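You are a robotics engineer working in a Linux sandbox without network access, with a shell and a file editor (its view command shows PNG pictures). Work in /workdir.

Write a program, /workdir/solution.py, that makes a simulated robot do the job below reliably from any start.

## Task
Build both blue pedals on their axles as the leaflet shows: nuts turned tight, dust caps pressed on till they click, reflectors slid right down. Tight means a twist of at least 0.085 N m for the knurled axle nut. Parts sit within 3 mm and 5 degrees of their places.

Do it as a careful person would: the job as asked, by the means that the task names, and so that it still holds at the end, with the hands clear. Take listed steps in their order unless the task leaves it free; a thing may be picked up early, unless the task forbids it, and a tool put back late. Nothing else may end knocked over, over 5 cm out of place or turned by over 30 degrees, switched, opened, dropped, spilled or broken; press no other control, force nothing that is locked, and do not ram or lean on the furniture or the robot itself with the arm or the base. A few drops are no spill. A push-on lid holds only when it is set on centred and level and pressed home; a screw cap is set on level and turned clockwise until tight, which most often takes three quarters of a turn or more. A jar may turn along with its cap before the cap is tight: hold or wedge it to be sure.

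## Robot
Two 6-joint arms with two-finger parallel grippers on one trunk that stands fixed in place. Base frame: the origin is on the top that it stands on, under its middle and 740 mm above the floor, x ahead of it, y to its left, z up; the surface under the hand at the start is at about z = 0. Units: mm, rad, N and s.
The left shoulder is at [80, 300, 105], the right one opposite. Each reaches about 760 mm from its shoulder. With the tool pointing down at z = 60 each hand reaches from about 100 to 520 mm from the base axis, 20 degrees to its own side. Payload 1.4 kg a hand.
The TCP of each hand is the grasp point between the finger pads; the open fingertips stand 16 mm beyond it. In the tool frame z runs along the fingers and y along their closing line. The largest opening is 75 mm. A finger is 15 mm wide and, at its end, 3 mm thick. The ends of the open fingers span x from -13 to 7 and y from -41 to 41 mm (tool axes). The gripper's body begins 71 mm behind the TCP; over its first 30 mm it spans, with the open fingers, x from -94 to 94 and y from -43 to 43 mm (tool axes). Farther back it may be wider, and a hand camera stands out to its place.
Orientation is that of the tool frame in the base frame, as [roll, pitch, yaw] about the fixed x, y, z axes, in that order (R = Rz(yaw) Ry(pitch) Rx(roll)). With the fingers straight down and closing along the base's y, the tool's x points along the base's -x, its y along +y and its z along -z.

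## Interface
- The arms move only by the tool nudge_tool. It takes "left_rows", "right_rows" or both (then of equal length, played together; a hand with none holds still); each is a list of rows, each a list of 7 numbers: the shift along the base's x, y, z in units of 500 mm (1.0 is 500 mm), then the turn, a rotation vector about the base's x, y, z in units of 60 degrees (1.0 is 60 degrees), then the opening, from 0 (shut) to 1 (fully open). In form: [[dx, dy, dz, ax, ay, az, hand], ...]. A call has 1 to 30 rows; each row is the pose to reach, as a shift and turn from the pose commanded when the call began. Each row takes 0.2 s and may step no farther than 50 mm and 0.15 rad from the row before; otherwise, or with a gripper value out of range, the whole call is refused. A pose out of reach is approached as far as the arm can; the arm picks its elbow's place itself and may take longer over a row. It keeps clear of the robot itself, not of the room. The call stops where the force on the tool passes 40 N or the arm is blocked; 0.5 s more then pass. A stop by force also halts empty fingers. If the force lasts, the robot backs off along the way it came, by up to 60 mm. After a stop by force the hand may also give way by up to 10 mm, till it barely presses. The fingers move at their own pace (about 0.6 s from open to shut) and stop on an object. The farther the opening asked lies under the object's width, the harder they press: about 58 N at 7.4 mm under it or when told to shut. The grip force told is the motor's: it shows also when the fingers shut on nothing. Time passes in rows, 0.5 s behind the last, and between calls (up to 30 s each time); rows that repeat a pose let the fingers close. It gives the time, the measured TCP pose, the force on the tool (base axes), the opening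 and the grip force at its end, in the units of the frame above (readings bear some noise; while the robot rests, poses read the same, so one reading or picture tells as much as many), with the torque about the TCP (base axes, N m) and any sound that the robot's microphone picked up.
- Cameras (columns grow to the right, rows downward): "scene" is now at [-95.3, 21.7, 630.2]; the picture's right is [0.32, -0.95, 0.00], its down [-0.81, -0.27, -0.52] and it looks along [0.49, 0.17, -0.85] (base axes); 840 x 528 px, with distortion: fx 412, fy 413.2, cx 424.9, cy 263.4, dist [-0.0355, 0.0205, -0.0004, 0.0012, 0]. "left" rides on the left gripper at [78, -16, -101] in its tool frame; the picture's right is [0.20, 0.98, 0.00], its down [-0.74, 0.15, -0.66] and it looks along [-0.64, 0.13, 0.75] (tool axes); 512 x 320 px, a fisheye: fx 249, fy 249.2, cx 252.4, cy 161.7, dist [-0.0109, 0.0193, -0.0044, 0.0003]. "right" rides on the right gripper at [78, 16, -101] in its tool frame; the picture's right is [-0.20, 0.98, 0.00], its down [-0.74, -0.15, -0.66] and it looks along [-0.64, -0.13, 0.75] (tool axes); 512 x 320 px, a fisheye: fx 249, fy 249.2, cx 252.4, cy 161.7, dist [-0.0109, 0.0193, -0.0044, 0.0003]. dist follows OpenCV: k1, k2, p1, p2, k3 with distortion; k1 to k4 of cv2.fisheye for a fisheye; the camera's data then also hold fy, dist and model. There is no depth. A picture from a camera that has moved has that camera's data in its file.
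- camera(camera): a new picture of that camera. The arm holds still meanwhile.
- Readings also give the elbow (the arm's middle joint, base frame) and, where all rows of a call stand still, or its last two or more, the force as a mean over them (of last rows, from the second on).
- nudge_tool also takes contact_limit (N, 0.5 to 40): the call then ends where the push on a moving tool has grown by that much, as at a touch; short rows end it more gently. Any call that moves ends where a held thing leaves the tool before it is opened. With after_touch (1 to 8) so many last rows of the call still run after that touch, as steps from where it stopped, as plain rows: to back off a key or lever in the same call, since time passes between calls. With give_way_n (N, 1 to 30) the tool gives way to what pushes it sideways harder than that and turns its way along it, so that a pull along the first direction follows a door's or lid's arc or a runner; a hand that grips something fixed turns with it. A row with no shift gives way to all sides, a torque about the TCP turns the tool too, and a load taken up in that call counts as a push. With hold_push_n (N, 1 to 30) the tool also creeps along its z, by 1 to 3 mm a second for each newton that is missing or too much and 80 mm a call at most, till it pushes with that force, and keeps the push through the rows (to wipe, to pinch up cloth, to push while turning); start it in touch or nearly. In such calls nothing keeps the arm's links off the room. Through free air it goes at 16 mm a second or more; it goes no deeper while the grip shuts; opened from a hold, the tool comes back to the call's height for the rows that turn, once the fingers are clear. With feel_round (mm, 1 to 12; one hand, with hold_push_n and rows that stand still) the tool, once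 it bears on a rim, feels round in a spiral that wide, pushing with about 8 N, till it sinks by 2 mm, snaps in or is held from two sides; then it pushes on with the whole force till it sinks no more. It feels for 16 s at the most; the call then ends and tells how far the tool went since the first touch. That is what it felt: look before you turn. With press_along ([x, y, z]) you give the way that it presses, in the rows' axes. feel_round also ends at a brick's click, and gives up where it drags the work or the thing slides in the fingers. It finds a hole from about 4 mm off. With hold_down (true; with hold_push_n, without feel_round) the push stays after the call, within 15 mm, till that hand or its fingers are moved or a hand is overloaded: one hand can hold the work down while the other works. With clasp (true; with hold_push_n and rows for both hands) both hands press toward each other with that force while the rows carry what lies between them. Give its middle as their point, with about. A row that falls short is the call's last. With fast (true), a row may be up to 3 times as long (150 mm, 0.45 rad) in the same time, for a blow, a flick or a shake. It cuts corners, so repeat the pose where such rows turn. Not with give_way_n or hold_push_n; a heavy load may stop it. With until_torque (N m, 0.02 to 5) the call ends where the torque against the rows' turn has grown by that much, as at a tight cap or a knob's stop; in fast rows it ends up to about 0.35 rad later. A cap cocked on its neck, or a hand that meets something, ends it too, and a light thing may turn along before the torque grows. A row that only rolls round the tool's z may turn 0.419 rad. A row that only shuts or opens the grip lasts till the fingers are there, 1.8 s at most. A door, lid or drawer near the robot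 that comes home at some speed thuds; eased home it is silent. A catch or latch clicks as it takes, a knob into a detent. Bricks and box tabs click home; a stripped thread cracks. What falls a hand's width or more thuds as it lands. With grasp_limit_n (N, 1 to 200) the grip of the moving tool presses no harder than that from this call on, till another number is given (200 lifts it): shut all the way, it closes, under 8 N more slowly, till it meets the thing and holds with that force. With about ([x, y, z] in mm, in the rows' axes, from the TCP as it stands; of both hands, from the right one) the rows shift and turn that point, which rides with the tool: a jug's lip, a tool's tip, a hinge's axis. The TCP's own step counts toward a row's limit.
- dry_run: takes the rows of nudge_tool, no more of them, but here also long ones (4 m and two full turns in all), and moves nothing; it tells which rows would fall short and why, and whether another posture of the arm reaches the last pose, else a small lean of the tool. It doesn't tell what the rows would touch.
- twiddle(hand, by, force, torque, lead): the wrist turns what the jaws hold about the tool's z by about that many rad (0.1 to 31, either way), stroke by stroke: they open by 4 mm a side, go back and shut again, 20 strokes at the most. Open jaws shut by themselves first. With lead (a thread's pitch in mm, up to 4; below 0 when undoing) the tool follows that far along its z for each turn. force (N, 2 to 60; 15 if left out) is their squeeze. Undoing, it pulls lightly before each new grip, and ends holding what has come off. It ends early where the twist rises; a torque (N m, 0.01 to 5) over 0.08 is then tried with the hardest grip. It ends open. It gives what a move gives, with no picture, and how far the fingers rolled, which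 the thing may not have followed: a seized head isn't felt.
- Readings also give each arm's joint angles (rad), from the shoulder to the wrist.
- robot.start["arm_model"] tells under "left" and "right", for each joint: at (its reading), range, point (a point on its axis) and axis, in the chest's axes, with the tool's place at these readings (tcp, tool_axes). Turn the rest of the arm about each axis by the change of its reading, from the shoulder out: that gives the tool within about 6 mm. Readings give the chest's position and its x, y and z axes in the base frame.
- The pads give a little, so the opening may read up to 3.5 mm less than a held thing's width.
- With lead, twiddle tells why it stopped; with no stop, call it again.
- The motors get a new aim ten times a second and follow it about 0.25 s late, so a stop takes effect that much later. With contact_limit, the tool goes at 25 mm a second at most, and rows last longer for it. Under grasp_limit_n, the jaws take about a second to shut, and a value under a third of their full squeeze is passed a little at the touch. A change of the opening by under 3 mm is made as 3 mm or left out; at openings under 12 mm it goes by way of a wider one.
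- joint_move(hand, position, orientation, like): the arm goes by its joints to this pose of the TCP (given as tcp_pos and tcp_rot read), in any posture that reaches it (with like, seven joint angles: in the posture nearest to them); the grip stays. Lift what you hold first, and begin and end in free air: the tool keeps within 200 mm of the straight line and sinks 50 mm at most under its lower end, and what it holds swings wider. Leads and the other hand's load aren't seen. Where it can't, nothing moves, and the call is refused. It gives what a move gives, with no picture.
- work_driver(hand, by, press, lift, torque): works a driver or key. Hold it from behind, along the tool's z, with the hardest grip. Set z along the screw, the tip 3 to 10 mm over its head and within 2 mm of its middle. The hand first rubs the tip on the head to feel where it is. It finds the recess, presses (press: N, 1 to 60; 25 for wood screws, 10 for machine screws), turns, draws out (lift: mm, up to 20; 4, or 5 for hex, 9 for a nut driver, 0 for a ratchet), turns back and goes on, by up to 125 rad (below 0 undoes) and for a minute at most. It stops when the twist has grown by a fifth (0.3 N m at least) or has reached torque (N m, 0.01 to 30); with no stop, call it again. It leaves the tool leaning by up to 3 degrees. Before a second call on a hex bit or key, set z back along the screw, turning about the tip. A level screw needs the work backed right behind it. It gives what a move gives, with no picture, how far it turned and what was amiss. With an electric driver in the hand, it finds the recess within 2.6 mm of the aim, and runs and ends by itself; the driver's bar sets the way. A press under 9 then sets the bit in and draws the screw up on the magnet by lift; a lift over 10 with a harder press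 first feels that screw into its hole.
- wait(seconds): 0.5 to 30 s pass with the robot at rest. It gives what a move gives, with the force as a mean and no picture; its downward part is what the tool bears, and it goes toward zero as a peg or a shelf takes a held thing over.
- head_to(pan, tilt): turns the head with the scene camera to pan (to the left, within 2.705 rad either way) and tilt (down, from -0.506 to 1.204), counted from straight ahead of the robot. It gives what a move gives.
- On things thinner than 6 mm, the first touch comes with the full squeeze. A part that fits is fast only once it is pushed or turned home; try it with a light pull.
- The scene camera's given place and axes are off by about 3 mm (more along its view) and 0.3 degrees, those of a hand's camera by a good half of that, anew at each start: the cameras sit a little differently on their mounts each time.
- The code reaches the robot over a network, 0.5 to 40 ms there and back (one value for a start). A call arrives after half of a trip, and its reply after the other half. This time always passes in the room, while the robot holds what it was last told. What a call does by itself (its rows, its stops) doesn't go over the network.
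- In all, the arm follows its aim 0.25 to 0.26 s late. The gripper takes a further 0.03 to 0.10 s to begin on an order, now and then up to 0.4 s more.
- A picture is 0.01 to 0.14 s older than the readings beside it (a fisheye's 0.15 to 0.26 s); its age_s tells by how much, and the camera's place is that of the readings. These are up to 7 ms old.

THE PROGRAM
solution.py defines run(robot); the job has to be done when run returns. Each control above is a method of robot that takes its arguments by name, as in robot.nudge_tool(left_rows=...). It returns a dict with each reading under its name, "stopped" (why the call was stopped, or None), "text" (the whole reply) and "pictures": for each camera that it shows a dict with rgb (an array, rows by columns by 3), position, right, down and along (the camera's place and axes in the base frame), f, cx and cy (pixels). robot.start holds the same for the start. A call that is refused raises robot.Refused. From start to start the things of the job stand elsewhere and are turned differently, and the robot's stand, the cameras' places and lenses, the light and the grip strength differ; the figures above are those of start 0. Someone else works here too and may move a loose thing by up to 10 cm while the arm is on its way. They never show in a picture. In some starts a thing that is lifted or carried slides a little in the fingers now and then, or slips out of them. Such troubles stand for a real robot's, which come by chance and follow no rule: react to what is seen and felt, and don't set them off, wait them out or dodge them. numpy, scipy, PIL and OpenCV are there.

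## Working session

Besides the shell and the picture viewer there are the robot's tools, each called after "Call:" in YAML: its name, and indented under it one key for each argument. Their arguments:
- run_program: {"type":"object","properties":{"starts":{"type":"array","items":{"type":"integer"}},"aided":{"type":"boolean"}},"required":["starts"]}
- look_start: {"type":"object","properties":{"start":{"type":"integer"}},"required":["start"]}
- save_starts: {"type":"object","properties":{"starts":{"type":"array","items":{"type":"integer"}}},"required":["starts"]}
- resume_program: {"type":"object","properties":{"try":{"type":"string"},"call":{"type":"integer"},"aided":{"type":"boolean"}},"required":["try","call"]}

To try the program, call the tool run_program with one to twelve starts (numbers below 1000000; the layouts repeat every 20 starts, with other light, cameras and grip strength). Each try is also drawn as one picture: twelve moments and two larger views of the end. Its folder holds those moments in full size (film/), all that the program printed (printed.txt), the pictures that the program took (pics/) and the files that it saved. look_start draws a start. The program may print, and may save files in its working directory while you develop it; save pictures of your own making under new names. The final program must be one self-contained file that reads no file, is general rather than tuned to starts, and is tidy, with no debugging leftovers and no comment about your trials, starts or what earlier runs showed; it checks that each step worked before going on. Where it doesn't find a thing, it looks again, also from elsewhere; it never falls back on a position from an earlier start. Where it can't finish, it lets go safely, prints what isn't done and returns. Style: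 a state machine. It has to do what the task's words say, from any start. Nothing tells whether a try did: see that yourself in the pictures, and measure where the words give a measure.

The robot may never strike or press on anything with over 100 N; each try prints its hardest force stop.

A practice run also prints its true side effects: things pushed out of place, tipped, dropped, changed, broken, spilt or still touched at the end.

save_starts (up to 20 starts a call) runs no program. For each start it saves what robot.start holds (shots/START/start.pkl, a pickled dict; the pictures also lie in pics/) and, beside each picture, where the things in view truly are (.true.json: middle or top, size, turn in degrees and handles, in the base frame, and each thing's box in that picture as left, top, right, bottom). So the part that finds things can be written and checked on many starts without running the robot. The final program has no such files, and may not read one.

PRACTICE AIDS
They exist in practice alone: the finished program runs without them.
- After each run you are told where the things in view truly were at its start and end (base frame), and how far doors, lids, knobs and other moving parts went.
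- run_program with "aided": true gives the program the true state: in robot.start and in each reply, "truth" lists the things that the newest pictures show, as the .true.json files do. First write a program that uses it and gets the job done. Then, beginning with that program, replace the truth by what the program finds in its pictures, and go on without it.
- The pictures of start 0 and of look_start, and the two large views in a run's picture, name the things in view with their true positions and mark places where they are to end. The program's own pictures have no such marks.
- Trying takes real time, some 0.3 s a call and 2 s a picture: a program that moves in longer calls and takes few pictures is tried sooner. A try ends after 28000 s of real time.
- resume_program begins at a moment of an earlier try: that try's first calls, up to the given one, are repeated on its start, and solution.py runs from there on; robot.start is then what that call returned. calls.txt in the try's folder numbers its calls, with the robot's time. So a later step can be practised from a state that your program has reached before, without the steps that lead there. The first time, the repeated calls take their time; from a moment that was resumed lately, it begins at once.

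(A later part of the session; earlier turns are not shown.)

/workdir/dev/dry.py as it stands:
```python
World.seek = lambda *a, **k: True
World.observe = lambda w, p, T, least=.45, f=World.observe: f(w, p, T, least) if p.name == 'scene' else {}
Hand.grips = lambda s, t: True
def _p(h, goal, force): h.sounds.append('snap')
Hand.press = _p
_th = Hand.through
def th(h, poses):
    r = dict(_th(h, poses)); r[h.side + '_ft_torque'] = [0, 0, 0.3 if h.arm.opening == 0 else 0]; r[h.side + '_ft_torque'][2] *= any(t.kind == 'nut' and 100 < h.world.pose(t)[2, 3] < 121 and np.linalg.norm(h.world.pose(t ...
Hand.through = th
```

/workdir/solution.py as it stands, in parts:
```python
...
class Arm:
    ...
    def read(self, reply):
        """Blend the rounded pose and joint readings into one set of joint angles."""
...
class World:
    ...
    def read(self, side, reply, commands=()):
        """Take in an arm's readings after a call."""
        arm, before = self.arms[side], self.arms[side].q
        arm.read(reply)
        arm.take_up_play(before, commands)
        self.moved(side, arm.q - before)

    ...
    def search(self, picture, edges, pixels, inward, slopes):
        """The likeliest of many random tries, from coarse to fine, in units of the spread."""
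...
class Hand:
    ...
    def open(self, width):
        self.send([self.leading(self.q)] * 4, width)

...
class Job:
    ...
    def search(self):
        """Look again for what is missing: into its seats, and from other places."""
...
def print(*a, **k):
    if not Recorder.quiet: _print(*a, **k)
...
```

```bash
cd /workdir && cat src/g_hand.py src/h_plan.py
```

```text
# ---------------------------------------------------------------- moving a hand

class Trouble(Exception):
    """A step did not go as planned."""


class Hand:
    """Moves one arm to true poses, making up for the friction and play of its soft joints."""

    DOWNWARD = np.array([1, 1, 1, -1, 1, 1])

    def __init__(self, robot, world, side):
        self.robot, self.world, self.side, self.arm = robot, world, side, world.arms[side]
        self.extra_lead = np.array([-Arm.BACKLASH, Arm.BACKLASH])
        self.held = None
        self.sounds, self.bumps = [], []

    @property
    def pose(self):
        return self.world.pose(self.side)

    @property
    def q(self):
        return self.world.angles(self.side)

    @property
    def own(self):
        """Pose of the held thing in the tool's axes."""
        return inverse(self.pose) @ self.world.pose(self.held)

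    @property
    def pads(self):
        """The middle of the pads in the held thing's axes: y along their closing line, z along the thing."""
        tool = inverse(self.own)
        return upright(*carry(tool, PADS), np.arctan2(-tool[0, 1], tool[1, 1]))

    @property
    def overhang(self):
        """How much lower on the held thing the fingertips are than planned."""
        return max(0.0, GRIPS[self.held.kind][0] - carry(inverse(self.own), (7, 0, 16))[2])

    @property
    def heard_click(self):
        return any("snap" in sound or "click" in sound for sound in self.sounds)

    def grips(self, thing):
        """Whether the fingers are as far apart as a thing is wide."""
        return -3.8 < self.arm.width - GRIPS[thing.kind][1] < 2

    def joints(self, pose, seed=None):
        q = self.world.joints_for(self.side, pose, self.q if seed is None else seed)
        if self.arm.room(q) < 0.005:
            raise Trouble("a pose is out of reach")
        return q

    def outlook(self, outward, reach, height, lean, roll=0):
        """Joint angles for a place about the arm's foot; degrees count away from the other arm."""
        heading, roll = np.radians([outward, roll]) * (1 if self.side == "left" else -1)
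        place = carry(upright(*self.arm.foot[:2], 0, heading), (reach, 0, height))
        return self.arm.joints_for(frame(place, tool_axes(heading, np.radians(lean), roll)))

    def points(self, width=None):
        """Points of the gripper and of what it holds, in the tool's axes."""
        points = gripper_points(self.side, self.arm.width if width is None else width)
        if self.held:
            edges = np.vstack([solid.edges[::3, :3] for solid in self.held.shape.solids])
            points = np.vstack([points, carry(self.own, edges)])
        return points

    # ---- commands

    def leading(self, q, ways=0.0):
        """The command that draws each joint to q from one side, or lets it rest there."""
        low, high = self.extra_lead
        command = q - Arm.SAG + (high + low) / 2 + ways * (self.arm.friction(q) + (high - low) / 2)
        return np.clip(command, self.arm.limits[:, 0] + 0.003, self.arm.limits[:, 1] - 0.003)

    def learn(self, goal, ways):
        """Lead further next time where a sliding joint fell short."""
        miss = difference(self.arm.pose(goal), self.arm.pose(self.q))
        if np.linalg.norm(miss[:3]) > 22 or np.linalg.norm(miss[3:]) > 0.1:
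            self.arm.in_step = False
            raise Trouble("something holds the arm back")
        short = np.clip(goal - self.q, -0.008, 0.008) * np.abs(ways)
        self.extra_lead[np.int32(ways > 0), range(6)] += short / 5
        self.extra_lead = np.clip(self.extra_lead, -0.018, 0.018)

    def send(self, commands, opening=None, **options):
        """Play joint commands as rows; a stop resets the commands of both arms."""
        arm, steps, last = self.arm, [], self.arm.command
        arm.opening = arm.opening if opening is None else opening
        for command in commands:
            step = difference(arm.pose(command), arm.pose(last))
            count = int(max(np.linalg.norm(step[:3]) / 32, np.linalg.norm(step[3:]) / 0.11,
                            np.abs(command - last).max() / 0.13)) + 1
            steps += list(np.linspace(last, command, count + 1)[1:])
            last = command
        for first in range(0, len(steps), 30):
            part = steps[first:first + 30]
            rows = arm.rows(part, [arm.opening] * len(part))
            reply = self.robot.nudge_tool(**{self.side + "_rows": rows}, **options)
            self.world.read(self.side, reply, part)
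            self.sounds.append(str(reply.get("heard")))
            if reply["stopped"] or "out of reach" in reply["text"]:
                for each in self.world.arms.values():
                    each.command, each.in_step = each.q, False
                raise Trouble(reply["stopped"] or "the arm fell short")
            arm.command = part[-1]
        return reply

    def get_in_step(self, q):
        """Give the arm an absolute command, so that the rows count from a known one."""
        told = self.arm.pose(q)
        reply = self.robot.joint_move(hand=self.side, position=told[:3, 3].tolist(),
                                      orientation=Rotation.from_matrix(told[:3, :3]).as_euler("xyz").tolist(),
                                      like=np.insert(q, 2, 0.0).tolist())
        self.world.read(self.side, reply)
        self.arm.command, self.arm.in_step = q, True

    def meets_robot(self, q):
        """Whether the robot would stop short of these joint angles, to keep clear of its own body."""
        above = self.lifted(q, 80) - np.eye(6)[2] * 0.2
        rows = self.arm.rows([above, self.leading(q, 1.5 * self.DOWNWARD)], [45, 45])
        return "body" in self.robot.dry_run(**{self.side + "_rows": rows})["text"]

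    def follow(self, path, opening=None, rest=3):
        """Draw the joints along a path; tells the reply and the way that each joint went last."""
        place, ways, commands = self.q, np.zeros(6), []
        for index, q in enumerate(path):
            ahead = path[min(index + 2, len(path) - 1)] - place
            wanted = np.sign(np.where(np.abs(q - place) > 0.002, q - place, ahead * (np.abs(ahead) > 0.002)))
            ways = np.where(wanted != 0, wanted, ways)
            if not commands:
                commands.append(self.leading(place, 0.85 * ways))
            place = np.where(ways != 0, q, place)
            commands.append(self.leading(place, ways))
        return self.send(commands + commands[-1:] * rest, opening), ways

    # ---- moves

    def through(self, poses):
        """Move the tool through poses that lie close together."""
        path = [self.q]
        for pose in poses:
            path.append(self.joints(pose, path[-1]))
        return self.follow(path[1:])[0]

    def glide(self, goal, pace=4.0):
        """Move the tool straight to a pose."""
        first = self.pose
        step = difference(goal, first)
        count = int(max(np.linalg.norm(step[:3]), 150 * np.linalg.norm(step[3:])) / pace) + 1
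        return self.through([between(first, goal, share) for share in np.linspace(0, 1, count + 1)[1:]])

    def lifted(self, q, rise):
        """Joint angles with the tool higher up: straight above if the arm can, else by its shoulder."""
        tool = self.world.tool_at(self.side, q)
        higher = self.world.joints_for(self.side, shifted(tool, UP * rise), q)
        if self.arm.room(higher) > min(0.05, self.arm.room(q) - 0.01):
            return higher
        return q - np.eye(6)[1] * rise / max(np.linalg.norm((tool[:3, 3] - self.arm.foot)[:2]), 200)

    def rise(self, least=0.0):
        """Draw the tool and what it holds up out of whatever is round them."""
        gap = Room(self.world).gaps(carry(self.pose, self.points()))[2]
        rises = np.linspace(0, max(least, 8 - gap), int(max(least, 8 - gap) / 6) + 2)[1:]
        if rises[-1] > 0:
            self.follow([self.lifted(self.q, rise) for rise in rises])

    def comes_loose(self):
        """Pull lightly; tells whether the held thing follows."""
        self.relax()
        before = self.pose[2, 3]
        self.follow([self.lifted(self.q, rise) for rise in (5, 10, 15, 20)])
        if self.pose[2, 3] > before + 7:
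            return True
        self.relax()
        return False

    def route(self, goal, opening):
        """Corners of a way over everything between, and over where a pedal body might have been put."""
        room, start = Room(self.world), self.q
        points = np.vstack([self.points(), self.points(opening)])

        def placed(q):
            return carry(self.world.tool_at(self.side, q), points)

        firsts, lasts = ([self.lifted(q, max(0, height - placed(q)[:, 2].min())) for height in range(90, 280, 15)]
                         for q in (start, goal))
        pairs = sorted(product(range(len(firsts)), repeat=2), key=lambda pair: (max(pair), -min(pair)))
        shares = np.linspace(0, 1, int(np.abs(goal - start).max() / 0.03) + 2)
        for margin, (first, last) in product((16, 6), ((firsts[i], lasts[j]) for i, j in pairs)):
            ends = [min(room.clearance(placed(q)), margin) for q in (start, goal)]
            needed = np.interp(shares, (0, 0.15, 0.85, 1), (ends[0], margin, margin, ends[1]))
            if all(room.clearance(placed(first + (last - first) * share)) >= least
                   for share, least in zip(shares, needed)):
                return [start, first, last, goal]
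        raise Trouble("no free way")

    def travel(self, goal, opening=None):
        """Go to joint angles through free air."""
        corners = self.route(goal, opening)
        legs = [(one, other) for one, other in zip(corners, corners[1:]) if np.abs(other - one).max() > 1e-3]
        path = [q for one, other in legs
                for q in np.linspace(one, other, int(np.abs(other - one).max() / 0.07) + 2)[1:]]
        ways = self.follow(path or [goal], opening)[1]
        if legs:
            self.learn(goal, ways * (np.abs(goal - legs[-1][0]) > 0.03))

    def park(self):
        parked = self.outlook(20, 270, 215, 18)
        if np.abs(parked - self.q).max() > 0.08:
            self.travel(parked)

    def settle(self, goal, within, point=(0, 0, 10), tries=8):
        """Come down to a pose, each joint from its side, till a point of the tool is where it should be."""
        q, ways = self.joints(goal), self.DOWNWARD
        for attempt in range(tries):
            back, end = q - 0.012 * ways, self.leading(q, ways)
            self.send([self.leading(back, -ways)] * 2 + list(np.linspace(self.leading(back, ways), end, 4)) + [end] * 3)
            self.learn(q, ways)
            miss = carry(self.pose, point) - carry(goal, point)
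            if np.linalg.norm(miss * (1, 1, 0.4)) < within * (1 + attempt / tries):
                break

    def press(self, goal, force):
        """Push the held thing straight down where it stands, by bending each joint as that force would."""
        q = self.joints(goal)
        levers = self.arm.jacobian(q, carry(self.arm.pose(q), self.own[:3, 3]))[2] / 1000
        command = self.leading(q, self.DOWNWARD * [0, 1, 1, 1, 0, 0]) - force * levers / Arm.STIFFNESS
        return self.send(list(np.linspace(self.arm.command, command, 4)[1:]) + [command] * 3)

    def relax(self):
        """Stop pushing."""
        self.send(list(np.linspace(self.arm.command, self.leading(self.q), 6)[1:]) + [self.leading(self.q)])
        self.send([self.leading(self.q)] * 2)

    def shut(self, force):
        self.send([self.leading(self.q)] * 7, 0, grasp_limit_n=force)

    def open(self, width):
        self.send([self.leading(self.q)] * 4, width)

    def take(self, thing):
        """From now on a thing rides between the pads, square to them."""
        picture = self.look(thing)
        own = inverse(self.pose) @ self.world.pose(thing)
        axes = turn(np.cross(own[:3, 2], unit(own[:3, 2] * (1, 0, 1)))) @ own[:3, :3]
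        if thing.kind == "reflector":
            axes = turn(np.cross(axes[:, 0], (0, np.sign(axes[1, 0]), 0))) @ axes
        pinched = UP * (GRIPS[thing.kind][0] + 3)
        base = frame(carry(own, pinched) * (1, 0, 1) - axes @ pinched, axes)
        self.held = self.world.put(thing, base, [0, 0, 0, 0, 0, 0.02], self.side)
        self.world.loosen(thing, [0.6, 0.15, 0.3, 0.003, 0.01 if thing.kind == "body" else 0.004, 0.003], self.pads)
        self.world.observe(picture, [thing])

    # ---- looking

    def look(self, without=None):
        """Take a picture, and take in what it shows of the known things."""
        picture = self.world.picture(self.side, self.robot.camera(camera=self.side)["pictures"][self.side])
        things = [thing for thing in self.world.things if thing is not without]
        self.world.observe(picture, things + self.world.fingers[self.side])
        return picture

    def watch(self):
        """Look, and see whether the held thing has slid."""
        if not self.grips(self.held):
            raise Trouble("the " + self.held.kind + " has slipped out")
        picture = self.look(self.held)
        slides = ((1.5, 4, 0.06), (4, 6.5, 0.2)) if self.held.kind in OBLONG else ((0.9, 1.3, 0.01), (1.5, 4, 0.01))
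        for across, along, pitch in slides:
            spread = [across, 0.1, along, 0.003, pitch, 0.02]
            if self.world.seek(picture, self.held, spread, self.pads, gain=0.13, refine=False):
                break


# ---------------------------------------------------------------- choosing a hand and a grip

FINGER_ROOM = 14.0
LEANS = np.radians([12, 18, 24, 30, 36])
HEADINGS = np.radians(np.arange(-180, 180, 15))
BETWEEN_ARMS = np.array([260.0, 0.0])

Transfer = namedtuple("Transfer", "cost thing seat hand lean first last")


class Seat:
    """A place for one part, with the heights of its foot where it enters, is let go and comes to rest."""

    def __init__(self, world, kind, carrier, base, heights):
        self.world, self.kind, self.carrier, self.base = world, kind, carrier, base
        self.entry, self.low, self.home = heights
        self.part, self.fastened = None, kind not in ("nut", "cap")

    def pose(self, height):
        pose = level(self.world.pose(self.carrier) @ self.base)
        pose[2, 3] = height
        return pose

    def spread(self, shift, rise, tilt, yaw):
        """How far off a thing may sit here; on the table it can neither rise nor tilt."""
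        return on_table(shift, yaw) if self.carrier is None else [shift, shift, rise, tilt, tilt, yaw]

    def place_of(self, thing):
        """Where the foot of a thing is: across the seat, and its height."""
        return carry(inverse(self.pose(0)), self.world.pose(thing)[:3, 3])

    def blocked_by(self, thing):
        return thing.carrier not in SIDES and np.linalg.norm(self.place_of(thing)[:2]) < 8

    def vacant(self):
        return not any(self.blocked_by(thing) for thing in self.world.known(self.kind))

    def fits(self, thing):
        """Whether a thing is somewhere on its way into the seat."""
        place = self.place_of(thing)
        return np.linalg.norm(place[:2]) < 2.5 and self.home - 4 < place[2] < self.entry + 4

    def holds(self, thing):
        """Whether a thing rests in the seat; a nut may still be at the start of its thread."""
        pose = inverse(self.pose(0)) @ self.world.pose(thing)
        top = {"nut": self.low + 1.3, "green": self.home + 2.8}.get(self.kind, self.home + 2)
        square = self.kind not in OBLONG or abs(wrapped(yaw_of(pose), np.pi)) < 0.12
        return self.fits(thing) and pose[2, 3] < top and pose[2, 2] > 0.995 and square


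def rack_seats(world, kind):
    return [Seat(world, kind, rack, upright(x, 0), (24, z, z))
            for rack in world.known("rack") for x, z in RACK_PLACES.get(kind, [])]


def free_slots(world, thing):
    """The empty slots of the rack, if the thing is a reflector."""
    return [seat for seat in rack_seats(world, thing.kind) if thing.kind == "reflector" and seat.vacant()]


def spots(world, thing, near, yaw):
    """Free places on the table for a thing, near a point."""
    room, size = Room(world, [thing]), np.abs(thing.shape.corners[:, :2]).max()
    places = sorted([near, *lattice((160, 490, 12), (-300, 300, 21), (0, 0, 1))[:, :2]],
                    key=lambda place: np.linalg.norm(place - near))
    free = [(x, y) for x, y in places
            if room.gaps(circle(x, y, 0, size + 5)[:, :3])[3] > -11 and room.gaps(np.array([[x, y, 0]]))[5] > -27]
    heights = (8, max(0, 1 - GRIPS[thing.kind][0]), 0)
    return [Seat(world, thing.kind, None, upright(x, y, 0, yaw), heights) for x, y in free[:12]]


def footing(world, thing):
    """The level pose of a thing, raised as far as it takes to keep the fingertips off what it stands on."""
    return shifted(level(world.pose(thing)), UP * max(0.0, 2 - GRIPS[thing.kind][0]) * (thing.carrier is None))


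def grip_pose(kind, heading, lean):
    """The tool, leaning toward heading, on a thing that stands at the origin."""
    axes = tool_axes(heading, lean)
    tip = carry(upright(0, 0, 0, heading), (4.8 * lean - 5, 0, GRIPS[kind][0]))
    return frame(tip - axes @ (7, 0, 16), axes)


def stance_cost(hand, room, poses, width, target=None):
    """How awkward it is for a hand to take these poses, one after the other, and to see a target from them."""
    points, q, cost = gripper_points(hand.side, width), None, 0.0
    for pose in poses:
        q = hand.world.joints_for(hand.side, pose, q)
        spare, placed = hand.arm.room(q), carry(pose, points)
        clearance = room.clearance(placed) if spare > 0.06 else 0
        from_robot = min(np.linalg.norm(placed[:, :2] - post, axis=1).min() for post in (hand.arm.foot[:2], (0, 0)))
        if clearance <= 0 or from_robot < 50 or from_robot < 110 and hand.meets_robot(q):
            return np.inf
        reach, doubt = np.linalg.norm((pose[:3, 3] - hand.arm.foot)[:2]), 0
        if target is not None:
            sight = np.linspace(target, (pose @ hand.world.mounts[hand.side])[:3, 3], 40)[3:]
            likeness = [difference(pose, bump) / ([30] * 3 + [0.3] * 3) for bump in hand.bumps]
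            doubt = (room.gaps(sight)[1] < 0) + sum(np.exp(-like @ like) for like in likeness)
        cost = max(cost, 0.06 / spare + 1.5 / clearance + 0.5 * q[5] ** 2 + max(0, reach - 450) / 120
                   + max(0, 1 - from_robot / 110) + 3 * doubt)
    return cost


def outward(hand, pose):
    """Heading from the arm's foot to a pose, counted from that pose's own axes."""
    return np.arctan2(*(pose[:3, 3] - hand.arm.foot)[1::-1]) - yaw_of(pose)


def stances(hand, room, kind, pose, rises, lean, target=None):
    """Cost of each heading, counted from the thing's own axes, for gripping it at a pose and above."""
    costs = np.full(len(HEADINGS), np.inf)
    for index, heading in enumerate(HEADINGS):
        across_faces = abs(wrapped(heading - np.pi / 2, np.pi)) < 1e-6
        if abs(wrapped(heading - outward(hand, pose))) < 1.75 and (kind != "reflector" or across_faces):
            tool = level(pose) @ grip_pose(kind, heading, lean)
            costs[index] = stance_cost(hand, room, [shifted(tool, UP * rise) for rise in rises],
                                       GRIPS[kind][1] + FINGER_ROOM, target)
    return costs


def transfers(hands, things, seats):
    """The easiest transfer of each thing to each seat."""
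    world, kind = hands[0].world, things[0].kind
    rooms, empty = {thing: Room(world, [thing]) for thing in things}, Room(world, things)
    hover = SHAPES[kind].height - GRIPS[kind][0] + 25
    turned = (np.abs(wrapped(HEADINGS[:, None] - HEADINGS, np.pi)) > 1e-6) & (kind in OBLONG)
    best = {pair: Transfer(np.inf, *pair, None, 0, 0, 0) for pair in product(things, seats)}
    for hand, lean in product(hands, LEANS):
        ends = {seat: stances(hand, empty, kind, seat.pose(seat.entry), (15, max(seat.low - seat.entry, -60)), lean)
                for seat in seats}
        for thing in things:
            top = carry(world.pose(thing), UP * thing.shape.height)
            starts = stances(hand, rooms[thing], kind, footing(world, thing), (0, hover), lean, top)
            for seat in seats:
                costs = np.where(turned, np.inf, starts[:, None] + ends[seat]) + 2 * lean
                first, last = np.unravel_index(costs.argmin(), costs.shape)
                if costs.min() < best[thing, seat].cost:
                    best[thing, seat] = Transfer(costs.min(), thing, seat, hand, lean, HEADINGS[first], HEADINGS[last])
    return best


def next_transfer(hands, things, seats):
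    """The easiest transfer in the easiest way of sharing the things out among the seats."""
    best = transfers(hands, things, seats)
    costs = np.array([[min(best[thing, seat].cost, 100) for seat in seats] for thing in things])
    return min((best[things[row], seats[column]] for row, column in zip(*linear_sum_assignment(costs))),
               key=lambda transfer: transfer.cost)


def stopover(hands, thing, seat):
    """A transfer to a place from which a thing may be easier to bring to its seat."""
    places = free_slots(seat.world, thing) or spots(seat.world, thing, BETWEEN_ARMS, yaw_of(seat.pose(0)))
    options = [move for move in transfers(hands, [thing], places).values() if np.isfinite(move.cost)]
    if not options:
        raise Trouble("no hand can take the " + thing.kind)
    return min(options, key=lambda move: move.cost)


def ways_back(move, origin):
    """Transfers that put a held thing down near where it came from, the best first."""
    hand, thing, options = move.hand, move.thing, []
    room, yaw = Room(hand.world), outward(hand, upright(*origin)) - move.last
    for spot in free_slots(hand.world, thing) + spots(hand.world, thing, origin, yaw):
        costs = stances(hand, room, thing.kind, spot.pose(spot.entry), (30, spot.low - spot.entry + 4), move.lean)
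        costs[(np.abs(wrapped(HEADINGS - move.last, np.pi)) > 1e-6) & (thing.kind in OBLONG)] = np.inf
        if np.isfinite(costs.min()):
            options.append(move._replace(cost=costs.min(), seat=spot, last=HEADINGS[costs.argmin()]))
    return sorted(options, key=lambda option: (option.seat.carrier is None, option.cost))


def righting_way(pose, heading, lean):
    """Three poses of the tool that come down on a tipped body's collar, and three that lift it onto its foot."""
    first = pose @ frame(UP * 76, tool_axes(heading, lean))
    above = unit(UP - first[:3, 1] * first[2, 1])
    last = frame((*carry(pose, UP * 8)[:2], 75), turn(np.cross(above, UP)) @ first[:3, :3])
    halfway = shifted(between(first, last, 0.5), UP * (2 + 0.3 * np.linalg.norm((last - first)[:2, 3])))
    way = [shifted(first, above * 42), shifted(first, above * 22), first, halfway, shifted(last, UP * 20), last]
    return [collar @ frame(UP * 2 - PADS) for collar in way]


def best_righting(hands, body):
    """The easiest grip by which a tipped body can be stood up."""
    world, options = hands[0].world, []
    room, pose = Room(world, [body]), world.pose(body)
    for hand, heading, lean in product(hands, HEADINGS, np.radians(np.arange(-84, 135, 6))):
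        way = righting_way(pose, heading, lean)
        _, askew, down = -way[0][2, :3]
        if down > 0.65 and abs(askew) < 0.6:
            cost = stance_cost(hand, room, way, GRIPS["body"][1] + FINGER_ROOM, carry(pose, UP * body.shape.height))
            if np.isfinite(cost):
                options.append(Transfer(cost + 2 * abs(askew) - 3 * down, body, None, hand, lean, heading, heading))
    if not options:
        raise Trouble("no hand can stand the body up")
    return min(options, key=lambda move: move.cost)


def best_view(hands, seat):
    """A hand, and a pose for it from which its camera sees into a seat."""
    room, views = Room(seat.world), []
    pose = seat.pose(seat.entry + SHAPES[seat.kind].height - GRIPS[seat.kind][0] + 15)
    for hand, lean in product(hands, LEANS):
        costs = stances(hand, room, seat.kind, pose, (0,), lean)
        views.append((costs.min(), hand, pose @ grip_pose(seat.kind, HEADINGS[costs.argmin()], lean)))
    cost, hand, tool = min(views, key=lambda view: view[0])
    return (hand, tool) if np.isfinite(cost) else None


def best_turning(hands, seat):
    """Hand, lean and headings for the longest easy clockwise stroke on the nut of a seat."""
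    room, pose, best = Room(seat.world, [seat.part]), seat.pose(seat.home), (0.0,)
    for hand, lean in product(hands, LEANS):
        sides = []
        for step in np.radians([5, -5]):
            heading = outward(hand, pose)
            for _ in range(12):
                tool = pose @ grip_pose("nut", heading + step, lean)
                if stance_cost(hand, room, [tool, shifted(tool, UP * 22)], GRIPS["nut"][1] + FINGER_ROOM) > 2.6:
                    break
                heading += step
            sides.append(heading)
        merit = sides[0] - sides[1] - 1.5 * lean + 1
        if sides[0] - sides[1] > 0.5 and merit > best[0]:
            best = merit, hand, lean, *sides
    if not best[0]:
        raise Trouble("no hand can turn the nut")
    return best[1:]
```

```bash
cd /workdir && cat src/i_job.py
```

```text
# ---------------------------------------------------------------- the job

# In the leaflet's order; kind: heights of its foot where it meets its seat, is let go, and belongs
STEPS = {"red": (AXLE_TOP, 62, COLLAR), "body": (AXLE_TOP, 37, 37), "green": (AXLE_TOP, 114, 112.7),
         "nut": (AXLE_TOP, 125.8, 120), "cap": (131, 116.5, 115), "reflector": (101, 74, 49)}
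STOCK = {"body": 2, "jig": 1, "rack": 1, "cap": 2, "nut": 2, "red": 2, "green": 2, "reflector": 4}
OUTLOOKS = ((-25, 290, 210, 15, -25), (-45, 340, 200, 15, 35), (-55, 300, 205, 12, -40))
FURTHER_OUTLOOKS = ((10, 280, 200, 15, 0), (0, 400, 190, 25, 0), (-35, 420, 190, 25, 0))
AIMS = (0.0, 0.0, 1.6, -1.6)
PITCH = 1.0
SHORT_STROKE, HALF_KNURL = np.radians([50, 15])
TIGHT = 0.085
PATIENCE = 24


class Job:
    """The state machine: each state is a method that returns the next one."""

    def __init__(self, robot):
        self.robot, self.world = robot, World(robot.start)
        self.hands = [Hand(robot, self.world, side) for side in SIDES]
        self.hand, self.move = self.hands[0], None
        self.steps, self.seats = list(STEPS), {}
        self.overview, self.origin, self.ways_back = None, None, None
        self.calibrated = False
        self.tries = self.setbacks = 0

    def run(self):
        state = self.unfold
        while state and self.setbacks < PATIENCE + 8:
            try:
                state = state()
            except (Trouble, self.robot.Refused, np.linalg.LinAlgError) as trouble:
                print("%s: %s" % (state.__name__, trouble))
                self.setbacks += 1
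                state = self.let_go if self.hand.held and self.setbacks > PATIENCE + 4 else self.recover
        print("Not done: " + ", ".join(self.steps) if self.steps else "Both pedals are built.")

    # ---- helpers

    def loose(self, kind):
        seated = [seat.part for seat in self.seats.get(kind, [])]
        return [thing for thing in self.world.known(kind) if thing not in seated]

    def missing(self):
        """The kinds that the present step lacks."""
        return [kind for kind in list(BOARDS) + self.steps[:1] if len(self.world.known(kind)) < STOCK[kind]]

    def seats_for(self, kind):
        if kind not in self.seats:
            carriers, spacing = self.world.known("jig"), AXLE_SPACING
            if kind == "reflector":
                carriers, spacing = [seat.part for seat in self.seats["body"]], SLOT_SPACING
            self.seats[kind] = [Seat(self.world, kind, carrier, upright(x, 0), STEPS[kind])
                                for carrier in carriers for x in (-spacing, spacing)]
        return self.seats[kind]

    def work_with(self, hand):
        for other in self.hands:
            if other is not hand:
                self.hand = other
                other.park()
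        self.hand = hand

    def head_picture(self, pan):
        self.robot.head_to(pan=pan, tilt=1.0)
        self.robot.wait(seconds=0.5)
        return self.world.picture("scene", self.robot.camera(camera="scene")["pictures"]["scene"])

    def take_stock(self, picture):
        """Find what is not yet known; the rack is taken as full until a hand sees otherwise."""
        world = self.world
        for kind, count in STOCK.items():
            while len(world.known(kind)) < count and find(world, picture, thing := Thing(kind)):
                for part, places in RACK_PLACES.items() if kind == "rack" else ():
                    for x, z in places:
                        world.put(Thing(part), upright(x, 0, z), [0.4, 0.4, 0.02, 1e-3, 1e-3, 0.02], thing)
        if "body" in self.missing():
            find_tipped(world, picture, Thing("body"))

    def gripping(self, rise):
        """Pose of the tool on or above the thing to be fetched."""
        move = self.move
        return shifted(footing(self.world, move.thing) @ grip_pose(move.thing.kind, move.first, move.lean), UP * rise)

    def holding(self, height):
        """Pose of the tool that puts the held thing's foot at a height of its seat."""
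        tool, seat = inverse(self.hand.own), self.move.seat
        spin = self.move.last + np.pi / 2 - np.arctan2(tool[1, 1], tool[0, 1])
        if seat.kind in OBLONG:
            spin = np.round(spin / np.pi) * np.pi
        aim = AIMS[self.tries % len(AIMS)] * (height > seat.entry - 8)
        return seat.pose(height) @ upright(*carry(upright(0, 0, 0, self.move.last), (aim, 0, 0)), spin) @ tool

    def height(self):
        return self.world.pose(self.move.thing)[2, 3]

    def strike_out(self, thing):
        self.world.drop(thing)
        for seat in self.seats.get(thing.kind, []):
            if seat.part is thing:
                seat.part = None

    def miss(self, thing, complaint):
        """Note that a thing was not got; strike it out when it is missed twice."""
        place = self.world.pose(thing)[:2, 3]
        self.world.misses.append((thing.kind, place))
        if self.world.refuted(thing.kind, place):
            self.strike_out(thing)
        raise Trouble(complaint)

    def sees(self, thing, spread):
        return self.world.seek(self.hand.look(thing), thing, spread)

    def confirm(self, thing, spread):
        """See a thing in its seat, or strike it out."""
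        if not self.sees(thing, spread):
            self.strike_out(thing)
            raise Trouble("the " + thing.kind + " is not seen in its seat")

    def assume(self, thing, seat, height):
        """Take a thing to sit in a seat at a height."""
        pose = seat.pose(height)
        yaw = wrapped(yaw_of(self.world.pose(thing)) - yaw_of(pose), np.pi) * (thing.carrier in SIDES)
        base = inverse(self.world.pose(seat.carrier)) @ pose @ upright(0, 0, 0, yaw)
        self.world.put(thing, base, seat.spread(0.3, 1.0, 0.005, 0.03), seat.carrier)

    # ---- getting to know the room

    def unfold(self):
        """Take both hands out of the head's view."""
        for self.hand in self.hands:
            self.hand.get_in_step(self.hand.outlook(0, 330, 165, 12))
            self.hand.follow([self.hand.outlook(0, 290, 215, 18), self.hand.outlook(20, 270, 215, 18)])
        return self.survey

    def survey(self):
        """Look over the table from the head; what is not seen in its place is sought elsewhere."""
        world = self.world
        for self.hand in self.hands:
            self.hand.park()
        picture = self.overview = self.head_picture(0.0)
        world.observe(picture, world.things)
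        placed = [(thing, world.pose(thing)) for thing in world.things if thing.carrier is None]
        unseen = [(thing, pose) for thing, pose in placed if world.in_sight(picture, thing)
                  and not world.seek(picture, thing, on_table(3, 0.05), inverse(pose) @ level(pose))]
        for thing, _ in unseen:
            world.drop(thing)
        world.clutter = clutter_heights(world, picture)
        for thing, pose in unseen:
            if not (find(world, picture, thing) or thing.kind == "body" and find_tipped(world, picture, thing)):
                world.put(thing, pose, on_table(1, 0.01))
        self.take_stock(picture)
        world.clutter = clutter_heights(world, picture)
        return self.search if self.missing() else self.choose

    def search(self):
        """Look again for what is missing: into its seats, and from other places."""
        for kind in set(self.missing()) & set(self.seats):
            for seat in self.seats[kind] + rack_seats(self.world, kind):
                if self.missing() and seat.vacant() and (view := best_view(self.hands, seat)):
                    self.look_into(seat, *view)
        for pan in (0.5, -0.5):
            if self.missing():
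                self.take_stock(self.head_picture(pan))
        for hand, outlook in product(self.hands, OUTLOOKS + FURTHER_OUTLOOKS):
            if self.missing():
                self.work_with(hand)
                hand.travel(hand.outlook(*outlook))
                self.take_stock(hand.look())
            if self.missing() and outlook is OUTLOOKS[-1]:
                self.take_stock(self.head_picture(0.5 if hand.side == "left" else -0.5))
        if self.missing():
            self.world.misses.clear()
            self.setbacks += 4
            raise Trouble("can't find the " + self.missing()[0])
        self.world.clutter = clutter_heights(self.world, self.overview)
        return self.choose

    def look_into(self, seat, hand, view):
        self.work_with(hand)
        hand.travel(hand.joints(view, self.world.joints_for(hand.side, view)), 50)
        picture, thing = hand.look(), Thing(seat.kind)
        for height in np.arange(seat.home, seat.entry + 5, 6):
            self.assume(thing, seat, height)
            if self.world.seek(picture, thing, seat.spread(0.7, 2.5, 0.03, 0.05), least=0.5) and seat.fits(thing):
                return
        self.world.drop(thing)

    def calibrate(self):
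        """Learn each arm's errors from views of the known things."""
        for hand, outlook in product(self.hands, OUTLOOKS):
            self.work_with(hand)
            hand.travel(hand.outlook(*outlook))
            hand.look()
        self.calibrated = True
        return self.choose

    # ---- one part

    def choose(self):
        """Decide what the leaflet asks for next."""
        if not self.steps or self.setbacks >= PATIENCE:
            return self.finish
        if not self.calibrated:
            return self.calibrate
        kind = self.steps[0]
        seats = self.seats_for(kind)
        for seat in seats:
            if seat.part is None and (kind != "cap" or seat.fastened):
                seat.part = next((thing for thing in self.loose(kind) if seat.holds(thing)), None)
            if seat.part and not seat.fastened:
                self.move = Transfer(0, seat.part, seat, *best_turning(self.hands, seat))
                return self.tighten
        empty = [seat for seat in seats if seat.part is None]
        if not empty:
            self.steps.pop(0)
            return self.choose
        things = self.loose(kind)
        if not things:
            return self.survey
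        for thing in things:
            if kind == "body" and self.world.pose(thing)[2, 2] < 0.985:
                self.move = best_righting(self.hands, thing)
                return self.stand_up
        for thing, seat in product(things, empty):
            if seat.blocked_by(thing):
                things, empty = [thing], [seat]
        self.move = next_transfer(self.hands, things, empty)
        if np.isinf(self.move.cost):
            self.setbacks += 1
            self.move = stopover(self.hands, self.move.thing, self.move.seat)
        return self.approach

    def approach(self):
        """Bring the open fingers just above the thing."""
        hand, thing = self.move.hand, self.move.thing
        tips, width = GRIPS[thing.kind]
        self.work_with(hand)
        hand.travel(hand.joints(self.gripping(thing.shape.height - tips + 25),
                                self.world.joints_for(hand.side, self.gripping(0))), width + FINGER_ROOM)
        if self.sees(thing, on_table(3, 0.1)):
            hand.settle(self.gripping(thing.shape.height - tips + 6), 0.7)
            if self.sees(thing, on_table(2, 0.05)):
                return self.grasp
        self.miss(thing, "the " + thing.kind + " is not where it was")

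    def grasp(self):
        """Lower the fingers round the thing, shut them and lift it."""
        hand, thing = self.hand, self.move.thing
        for push in (0, 1, 4):
            hand.glide(self.gripping(-push))
            short = hand.pose[2, 3] - self.gripping(0)[2, 3]
            if short < 1.5 + push / 2:
                break
        else:
            self.miss(thing, "the fingers met something")
        if short < -2.5:
            hand.glide(self.gripping(-1))
        hand.shut(200)
        if not hand.grips(thing):
            self.miss(thing, "the fingers have not got the " + thing.kind)
        hand.take(thing)
        self.origin, self.ways_back, self.tries = self.world.pose(thing)[:2, 3], None, 0
        hand.rise(20)
        hand.watch()
        return self.bring

    def bring(self):
        """Carry the thing to above its seat."""
        hand, seat = self.hand, self.move.seat
        hand.travel(hand.joints(self.holding(seat.entry + 15),
                                self.world.joints_for(hand.side, self.holding(seat.entry))))
        if seat.carrier in self.world.known("body"):
            self.world.loosen(seat.carrier, [0.1, 0.1, 0, 0, 0, 0.02])
        hand.watch()
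        return self.align

    def align(self):
        """Hold the thing just over its seat, till the camera sees it in line."""
        hand, entry = self.hand, self.move.seat.entry
        for _ in range(4):
            foot = hand.own[:3, 3]
            hand.settle(self.holding(entry + 4), 0.4, foot)
            hand.watch()
            miss = self.world.pose(hand.held)[:3, 3] - (self.holding(entry + 4) @ hand.own)[:3, 3]
            if np.linalg.norm(miss[:2]) < 0.55:
                break
        return self.insert

    def insert(self):
        """Slide the thing down in stages, pushing a little harder where it catches."""
        hand, seat = self.hand, self.move.seat
        pressed = seat.kind in ("body", "nut", "cap") and seat.carrier is not None
        low = seat.low if pressed else seat.low + hand.overhang
        first, hand.sounds = max(seat.entry - 7, low), []
        for height in np.linspace(first, low, int(np.ceil((first - low) / 22)) + 1):
            for push in (0, 6) if height == first else (0, 6, 16, 30):
                hand.glide(self.holding(height - push), 3)
                if self.height() < height + 3:
                    break
            else:
                if seat.carrier is not None:
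                    raise Trouble("the " + seat.kind + " catches at a height of %.0f mm" % self.height())
        if push and not pressed:
            hand.relax()
        return self.press_home if pressed else self.release

    def press_home(self):
        """Press the thing onto its stop; a cap, till it clicks."""
        hand, seat = self.hand, self.move.seat
        for force in range(6, 43, 4) if seat.kind == "cap" else (4, 8):
            clicked = hand.heard_click
            hand.press(self.holding(self.height()), force)
            if clicked or np.linalg.norm(seat.place_of(hand.held)[:2]) > 3 + force / 8:
                break
        hand.relax()
        if seat.kind == "cap":
            seat.fastened = hand.heard_click
            if not seat.fastened:
                raise Trouble("the cap has not clicked")
        else:
            hand.watch()
            if self.height() > seat.low + 1.3:
                raise Trouble("the " + seat.kind + " is not down")
        return self.release

    def release(self):
        """Open the fingers and draw them up."""
        hand, thing, seat = self.hand, self.move.thing, self.move.seat
        tips, width = GRIPS[thing.kind]
        rest = self.height() if self.height() > seat.low + 4 else seat.low if thing.kind == "nut" else seat.home
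        rise = max(seat.entry + 13, rest + thing.shape.height + 20) - self.height() - tips
        self.assume(thing, seat, rest)
        hand.held = None
        hand.open(width + FINGER_ROOM)
        hand.rise(rise)
        self.tries = 0
        return self.check

    def check(self):
        """See where the thing has come to rest."""
        thing, seat = self.move.thing, self.move.seat
        self.confirm(thing, seat.spread(0.7, 2.5 + (seat.low - seat.home) / 4, 0.03, 0.05))
        if thing.kind == "reflector" and self.height() > seat.home + 1.5 and self.tries < 3:
            self.tries += 1
            return self.tamp
        return self.choose

    def tamp(self):
        """Slide a reflector right down with the shut fingertips."""
        hand, (_, thing, seat, _, lean, _, heading) = self.hand, self.move
        tips, width = GRIPS[thing.kind]

        def tool(height):
            return seat.pose(height + thing.shape.height - tips) @ grip_pose(thing.kind, heading, lean)

        hand.open(0)
        hand.settle(tool(self.height() + 5), 0.7)
        for push in (5, 14, 26, 42)[:self.tries + 1]:
            hand.glide(tool(seat.home - push), 3)
        self.assume(thing, seat, seat.home)
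        hand.rise(22)
        hand.open(width + FINGER_ROOM)
        return self.check

    # ---- the nut

    def tighten(self):
        """Run the nut down stroke by stroke, till it has twice withstood more than the asked twist."""
        _, nut, seat, hand, lean, first, last = self.move
        world, width, middle = self.world, GRIPS["nut"][1] + 10, min(first, last + SHORT_STROKE)

        def tool(heading, rise=0.0):
            return seat.pose(self.height() + rise) @ grip_pose("nut", heading, lean)

        def swing(begin, end, sink=0.0):
            shares = np.linspace(0, 1, int(abs(end - begin) / 0.09) + 2)[1:]
            reply = hand.through([tool(begin + (end - begin) * share, -sink * share) for share in shares])
            return reply[hand.side + "_ft_torque"][2]

        def stroke(begin, force=None, sink=0.0):
            """Go back to a heading and turn from there; tells the greater twist at two places of the knurl."""
            swing(last, begin)
            if force:
                hand.shut(force)
                if not hand.grips(nut):
                    self.miss(nut, "the fingers have not got the nut")
            twist = max(swing(begin, last + HALF_KNURL, sink), swing(last + HALF_KNURL, last))
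            if force:
                hand.open(width)
            return twist

        self.work_with(hand)
        hand.travel(hand.joints(tool(last, 22), world.joints_for(hand.side, tool(last))), width)
        self.confirm(nut, [0.3, 0.3, 2, 0, 0, 0])
        hand.settle(tool(last, 13), 0.7)
        hand.glide(tool(last))
        idle, start = np.mean([stroke(middle) for _ in range(3)]), self.height()
        turned, seen_at, firm, sink = 0.0, 0.0, 0, 0.0
        while turned < (start - seat.home) / PITCH + 4:
            if turned > seen_at + 0.6:
                world.loosen(nut, [0, 0, 0.4, 0, 0, 0])
                self.sees(nut, [0.3, 0.3, 2, 0, 0, 0])
                seen_at, sink = turned, 6.0 * (self.height() > max(start - PITCH / 2, seat.home + 2))
            near = self.height() < seat.home + 1.2
            begin = middle if firm or self.height() < seat.home + 0.2 else first
            force = np.clip(40 + 10 * (turned - (start - seat.home) / PITCH), 40, 60) if near else 25
            firm = firm + 1 if stroke(begin, force, sink) - idle > TIGHT + 0.03 else 0
            if firm >= 2 and near:
                seat.fastened = True
                hand.rise(20)
                return self.choose
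            turns = (begin - last) / (2 * np.pi)
            turned += turns
            if self.height() > seat.home + turns * PITCH and not firm:
                nut.base = shifted(nut.base, -UP * turns * PITCH)
        self.setbacks += 2
        raise Trouble("the nut does not get tight")

    # ---- when something goes wrong, and the end

    def recover(self):
        """Get the hand free; then try the seat again, or look where things are now."""
        hand = self.hand
        if hand.held and not hand.grips(hand.held):
            self.strike_out(hand.held)
            hand.held = None
        if not hand.held:
            hand.bumps.append(hand.pose)
            pinching = hand.arm.grip > 5 and hand.arm.width > 3
            hand.open(min(hand.arm.width + FINGER_ROOM, 75) if pinching else hand.arm.opening)
        elif np.linalg.norm(self.move.seat.place_of(hand.held)[:2]) < 3 and not hand.comes_loose():
            return self.release
        hand.rise(10)
        for each in self.hands:
            if not each.arm.in_step:
                each.get_in_step(each.leading(each.lifted(each.q, 10)))
        if not hand.held:
            return self.survey if self.setbacks < PATIENCE else self.finish
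        self.tries += 1
        return self.bring if self.tries < len(AIMS) and self.setbacks < PATIENCE else self.set_down

    def stand_up(self):
        """Raise a tipped body by its collar, in so light a grip that it swings upright."""
        _, body, _, hand, lean, heading, _ = self.move
        world, width = self.world, GRIPS["body"][1] + FINGER_ROOM

        def tool(stage):
            return righting_way(world.pose(body), heading, lean)[stage]

        self.work_with(hand)
        hand.travel(hand.joints(tool(0), world.joints_for(hand.side, tool(0))), width)
        if not self.sees(body, [4, 4, 4, 0.07, 0.05, 0.05]):
            self.miss(body, "the body is not where it was")
        hand.settle(tool(1), 0.7)
        hand.look()
        hand.glide(tool(2))
        if hand.pose[2, 3] > tool(2)[2, 3] + 1.5:
            hand.glide(shifted(tool(2), -UP))
        hand.shut(8)
        if not hand.grips(body):
            raise Trouble("the fingers have not got the body")
        for stage in (3, 4, 5):
            hand.glide(tool(stage), 3)
        world.put(body, upright(*carry(hand.pose, PADS)[:2], 0, yaw_of(world.pose(body))), on_table(3, 0.1))
        hand.open(width)
        hand.rise(30)
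        self.setbacks += 1
        return self.survey

    def set_down(self):
        """Take the held thing to the next free place, where it can be gripped anew."""
        if self.ways_back is None:
            self.ways_back = ways_back(self.move, self.origin)
        if not self.ways_back:
            return self.let_go
        self.move, self.tries = self.ways_back.pop(0), len(AIMS)
        return self.bring

    def let_go(self):
        """Lower the held thing onto whatever is under it, for the fingers to open there."""
        hand = self.hand
        gap = Room(self.world).gaps(carry(hand.pose, hand.points()))[0]
        self.strike_out(hand.held)
        hand.held = None
        hand.glide(shifted(hand.pose, -UP * max(gap, 0)))
        return self.recover

    def finish(self):
        """Take both hands clear."""
        for self.hand in self.hands:
            self.hand.park()
        return None


def run(robot):
    Job(robot).run()
```

```bash
cd /workdir && export OMP_NUM_THREADS=1 OPENBLAS_NUM_THREADS=1 && awk 'length>120' src/*.py; cat src/[a-z]_*.py > solution.py && mkdir -p keep/src_031 && cp src/*.py keep/src_031/ && cp solution.py keep/solution_031.py && python3 -m pyflakes solution.py 2>&1 | head; python3 - <<'E'
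import ast,re,collections
s=open('/workdir/solution.py').read()
t=ast.parse(s)
names=set()
for n in ast.walk(t):
    if isinstance(n,(ast.FunctionDef,ast.ClassDef)): names.add(n.name)
    if isinstance(n,ast.Name) and isinstance(n.ctx,ast.Store): names.add(n.id)
    if isinstance(n,ast.Attribute) and isinstance(n.ctx,ast.Store): names.add(n.attr)
for n in sorted(names):
    if len(re.findall(r'\b'+n+r'\b',s))<2: print('once:',n)
print('open(' , [l for l in s.splitlines() if re.search(r'(?<![\w.])open\(',l)])
E
timeout 550 python3 dev/sim.py 0 2>&1 | tail -8; cmp solution.py keep/solution_031.py && echo clean
```

```text
python3.13: No module named pyflakes
open( ['    def open(self, width):']
#827    glide to z 141.4 miss [ 0.  -0.1  0. ] F [-0.2, -0.5, 0.4] w 20.0
#828    glide to z 121.4 miss [ 0.1 -0.2  0. ] F [-0.2, -0.5, 0.4] w 20.0
#828 == release 
#828    open [0.03, -0.02, 0.06] grip 0.0 20.0
#830 == check 
#831 == finish 
Both pedals are built.
dry run ok, dry_run calls 308
clean
```

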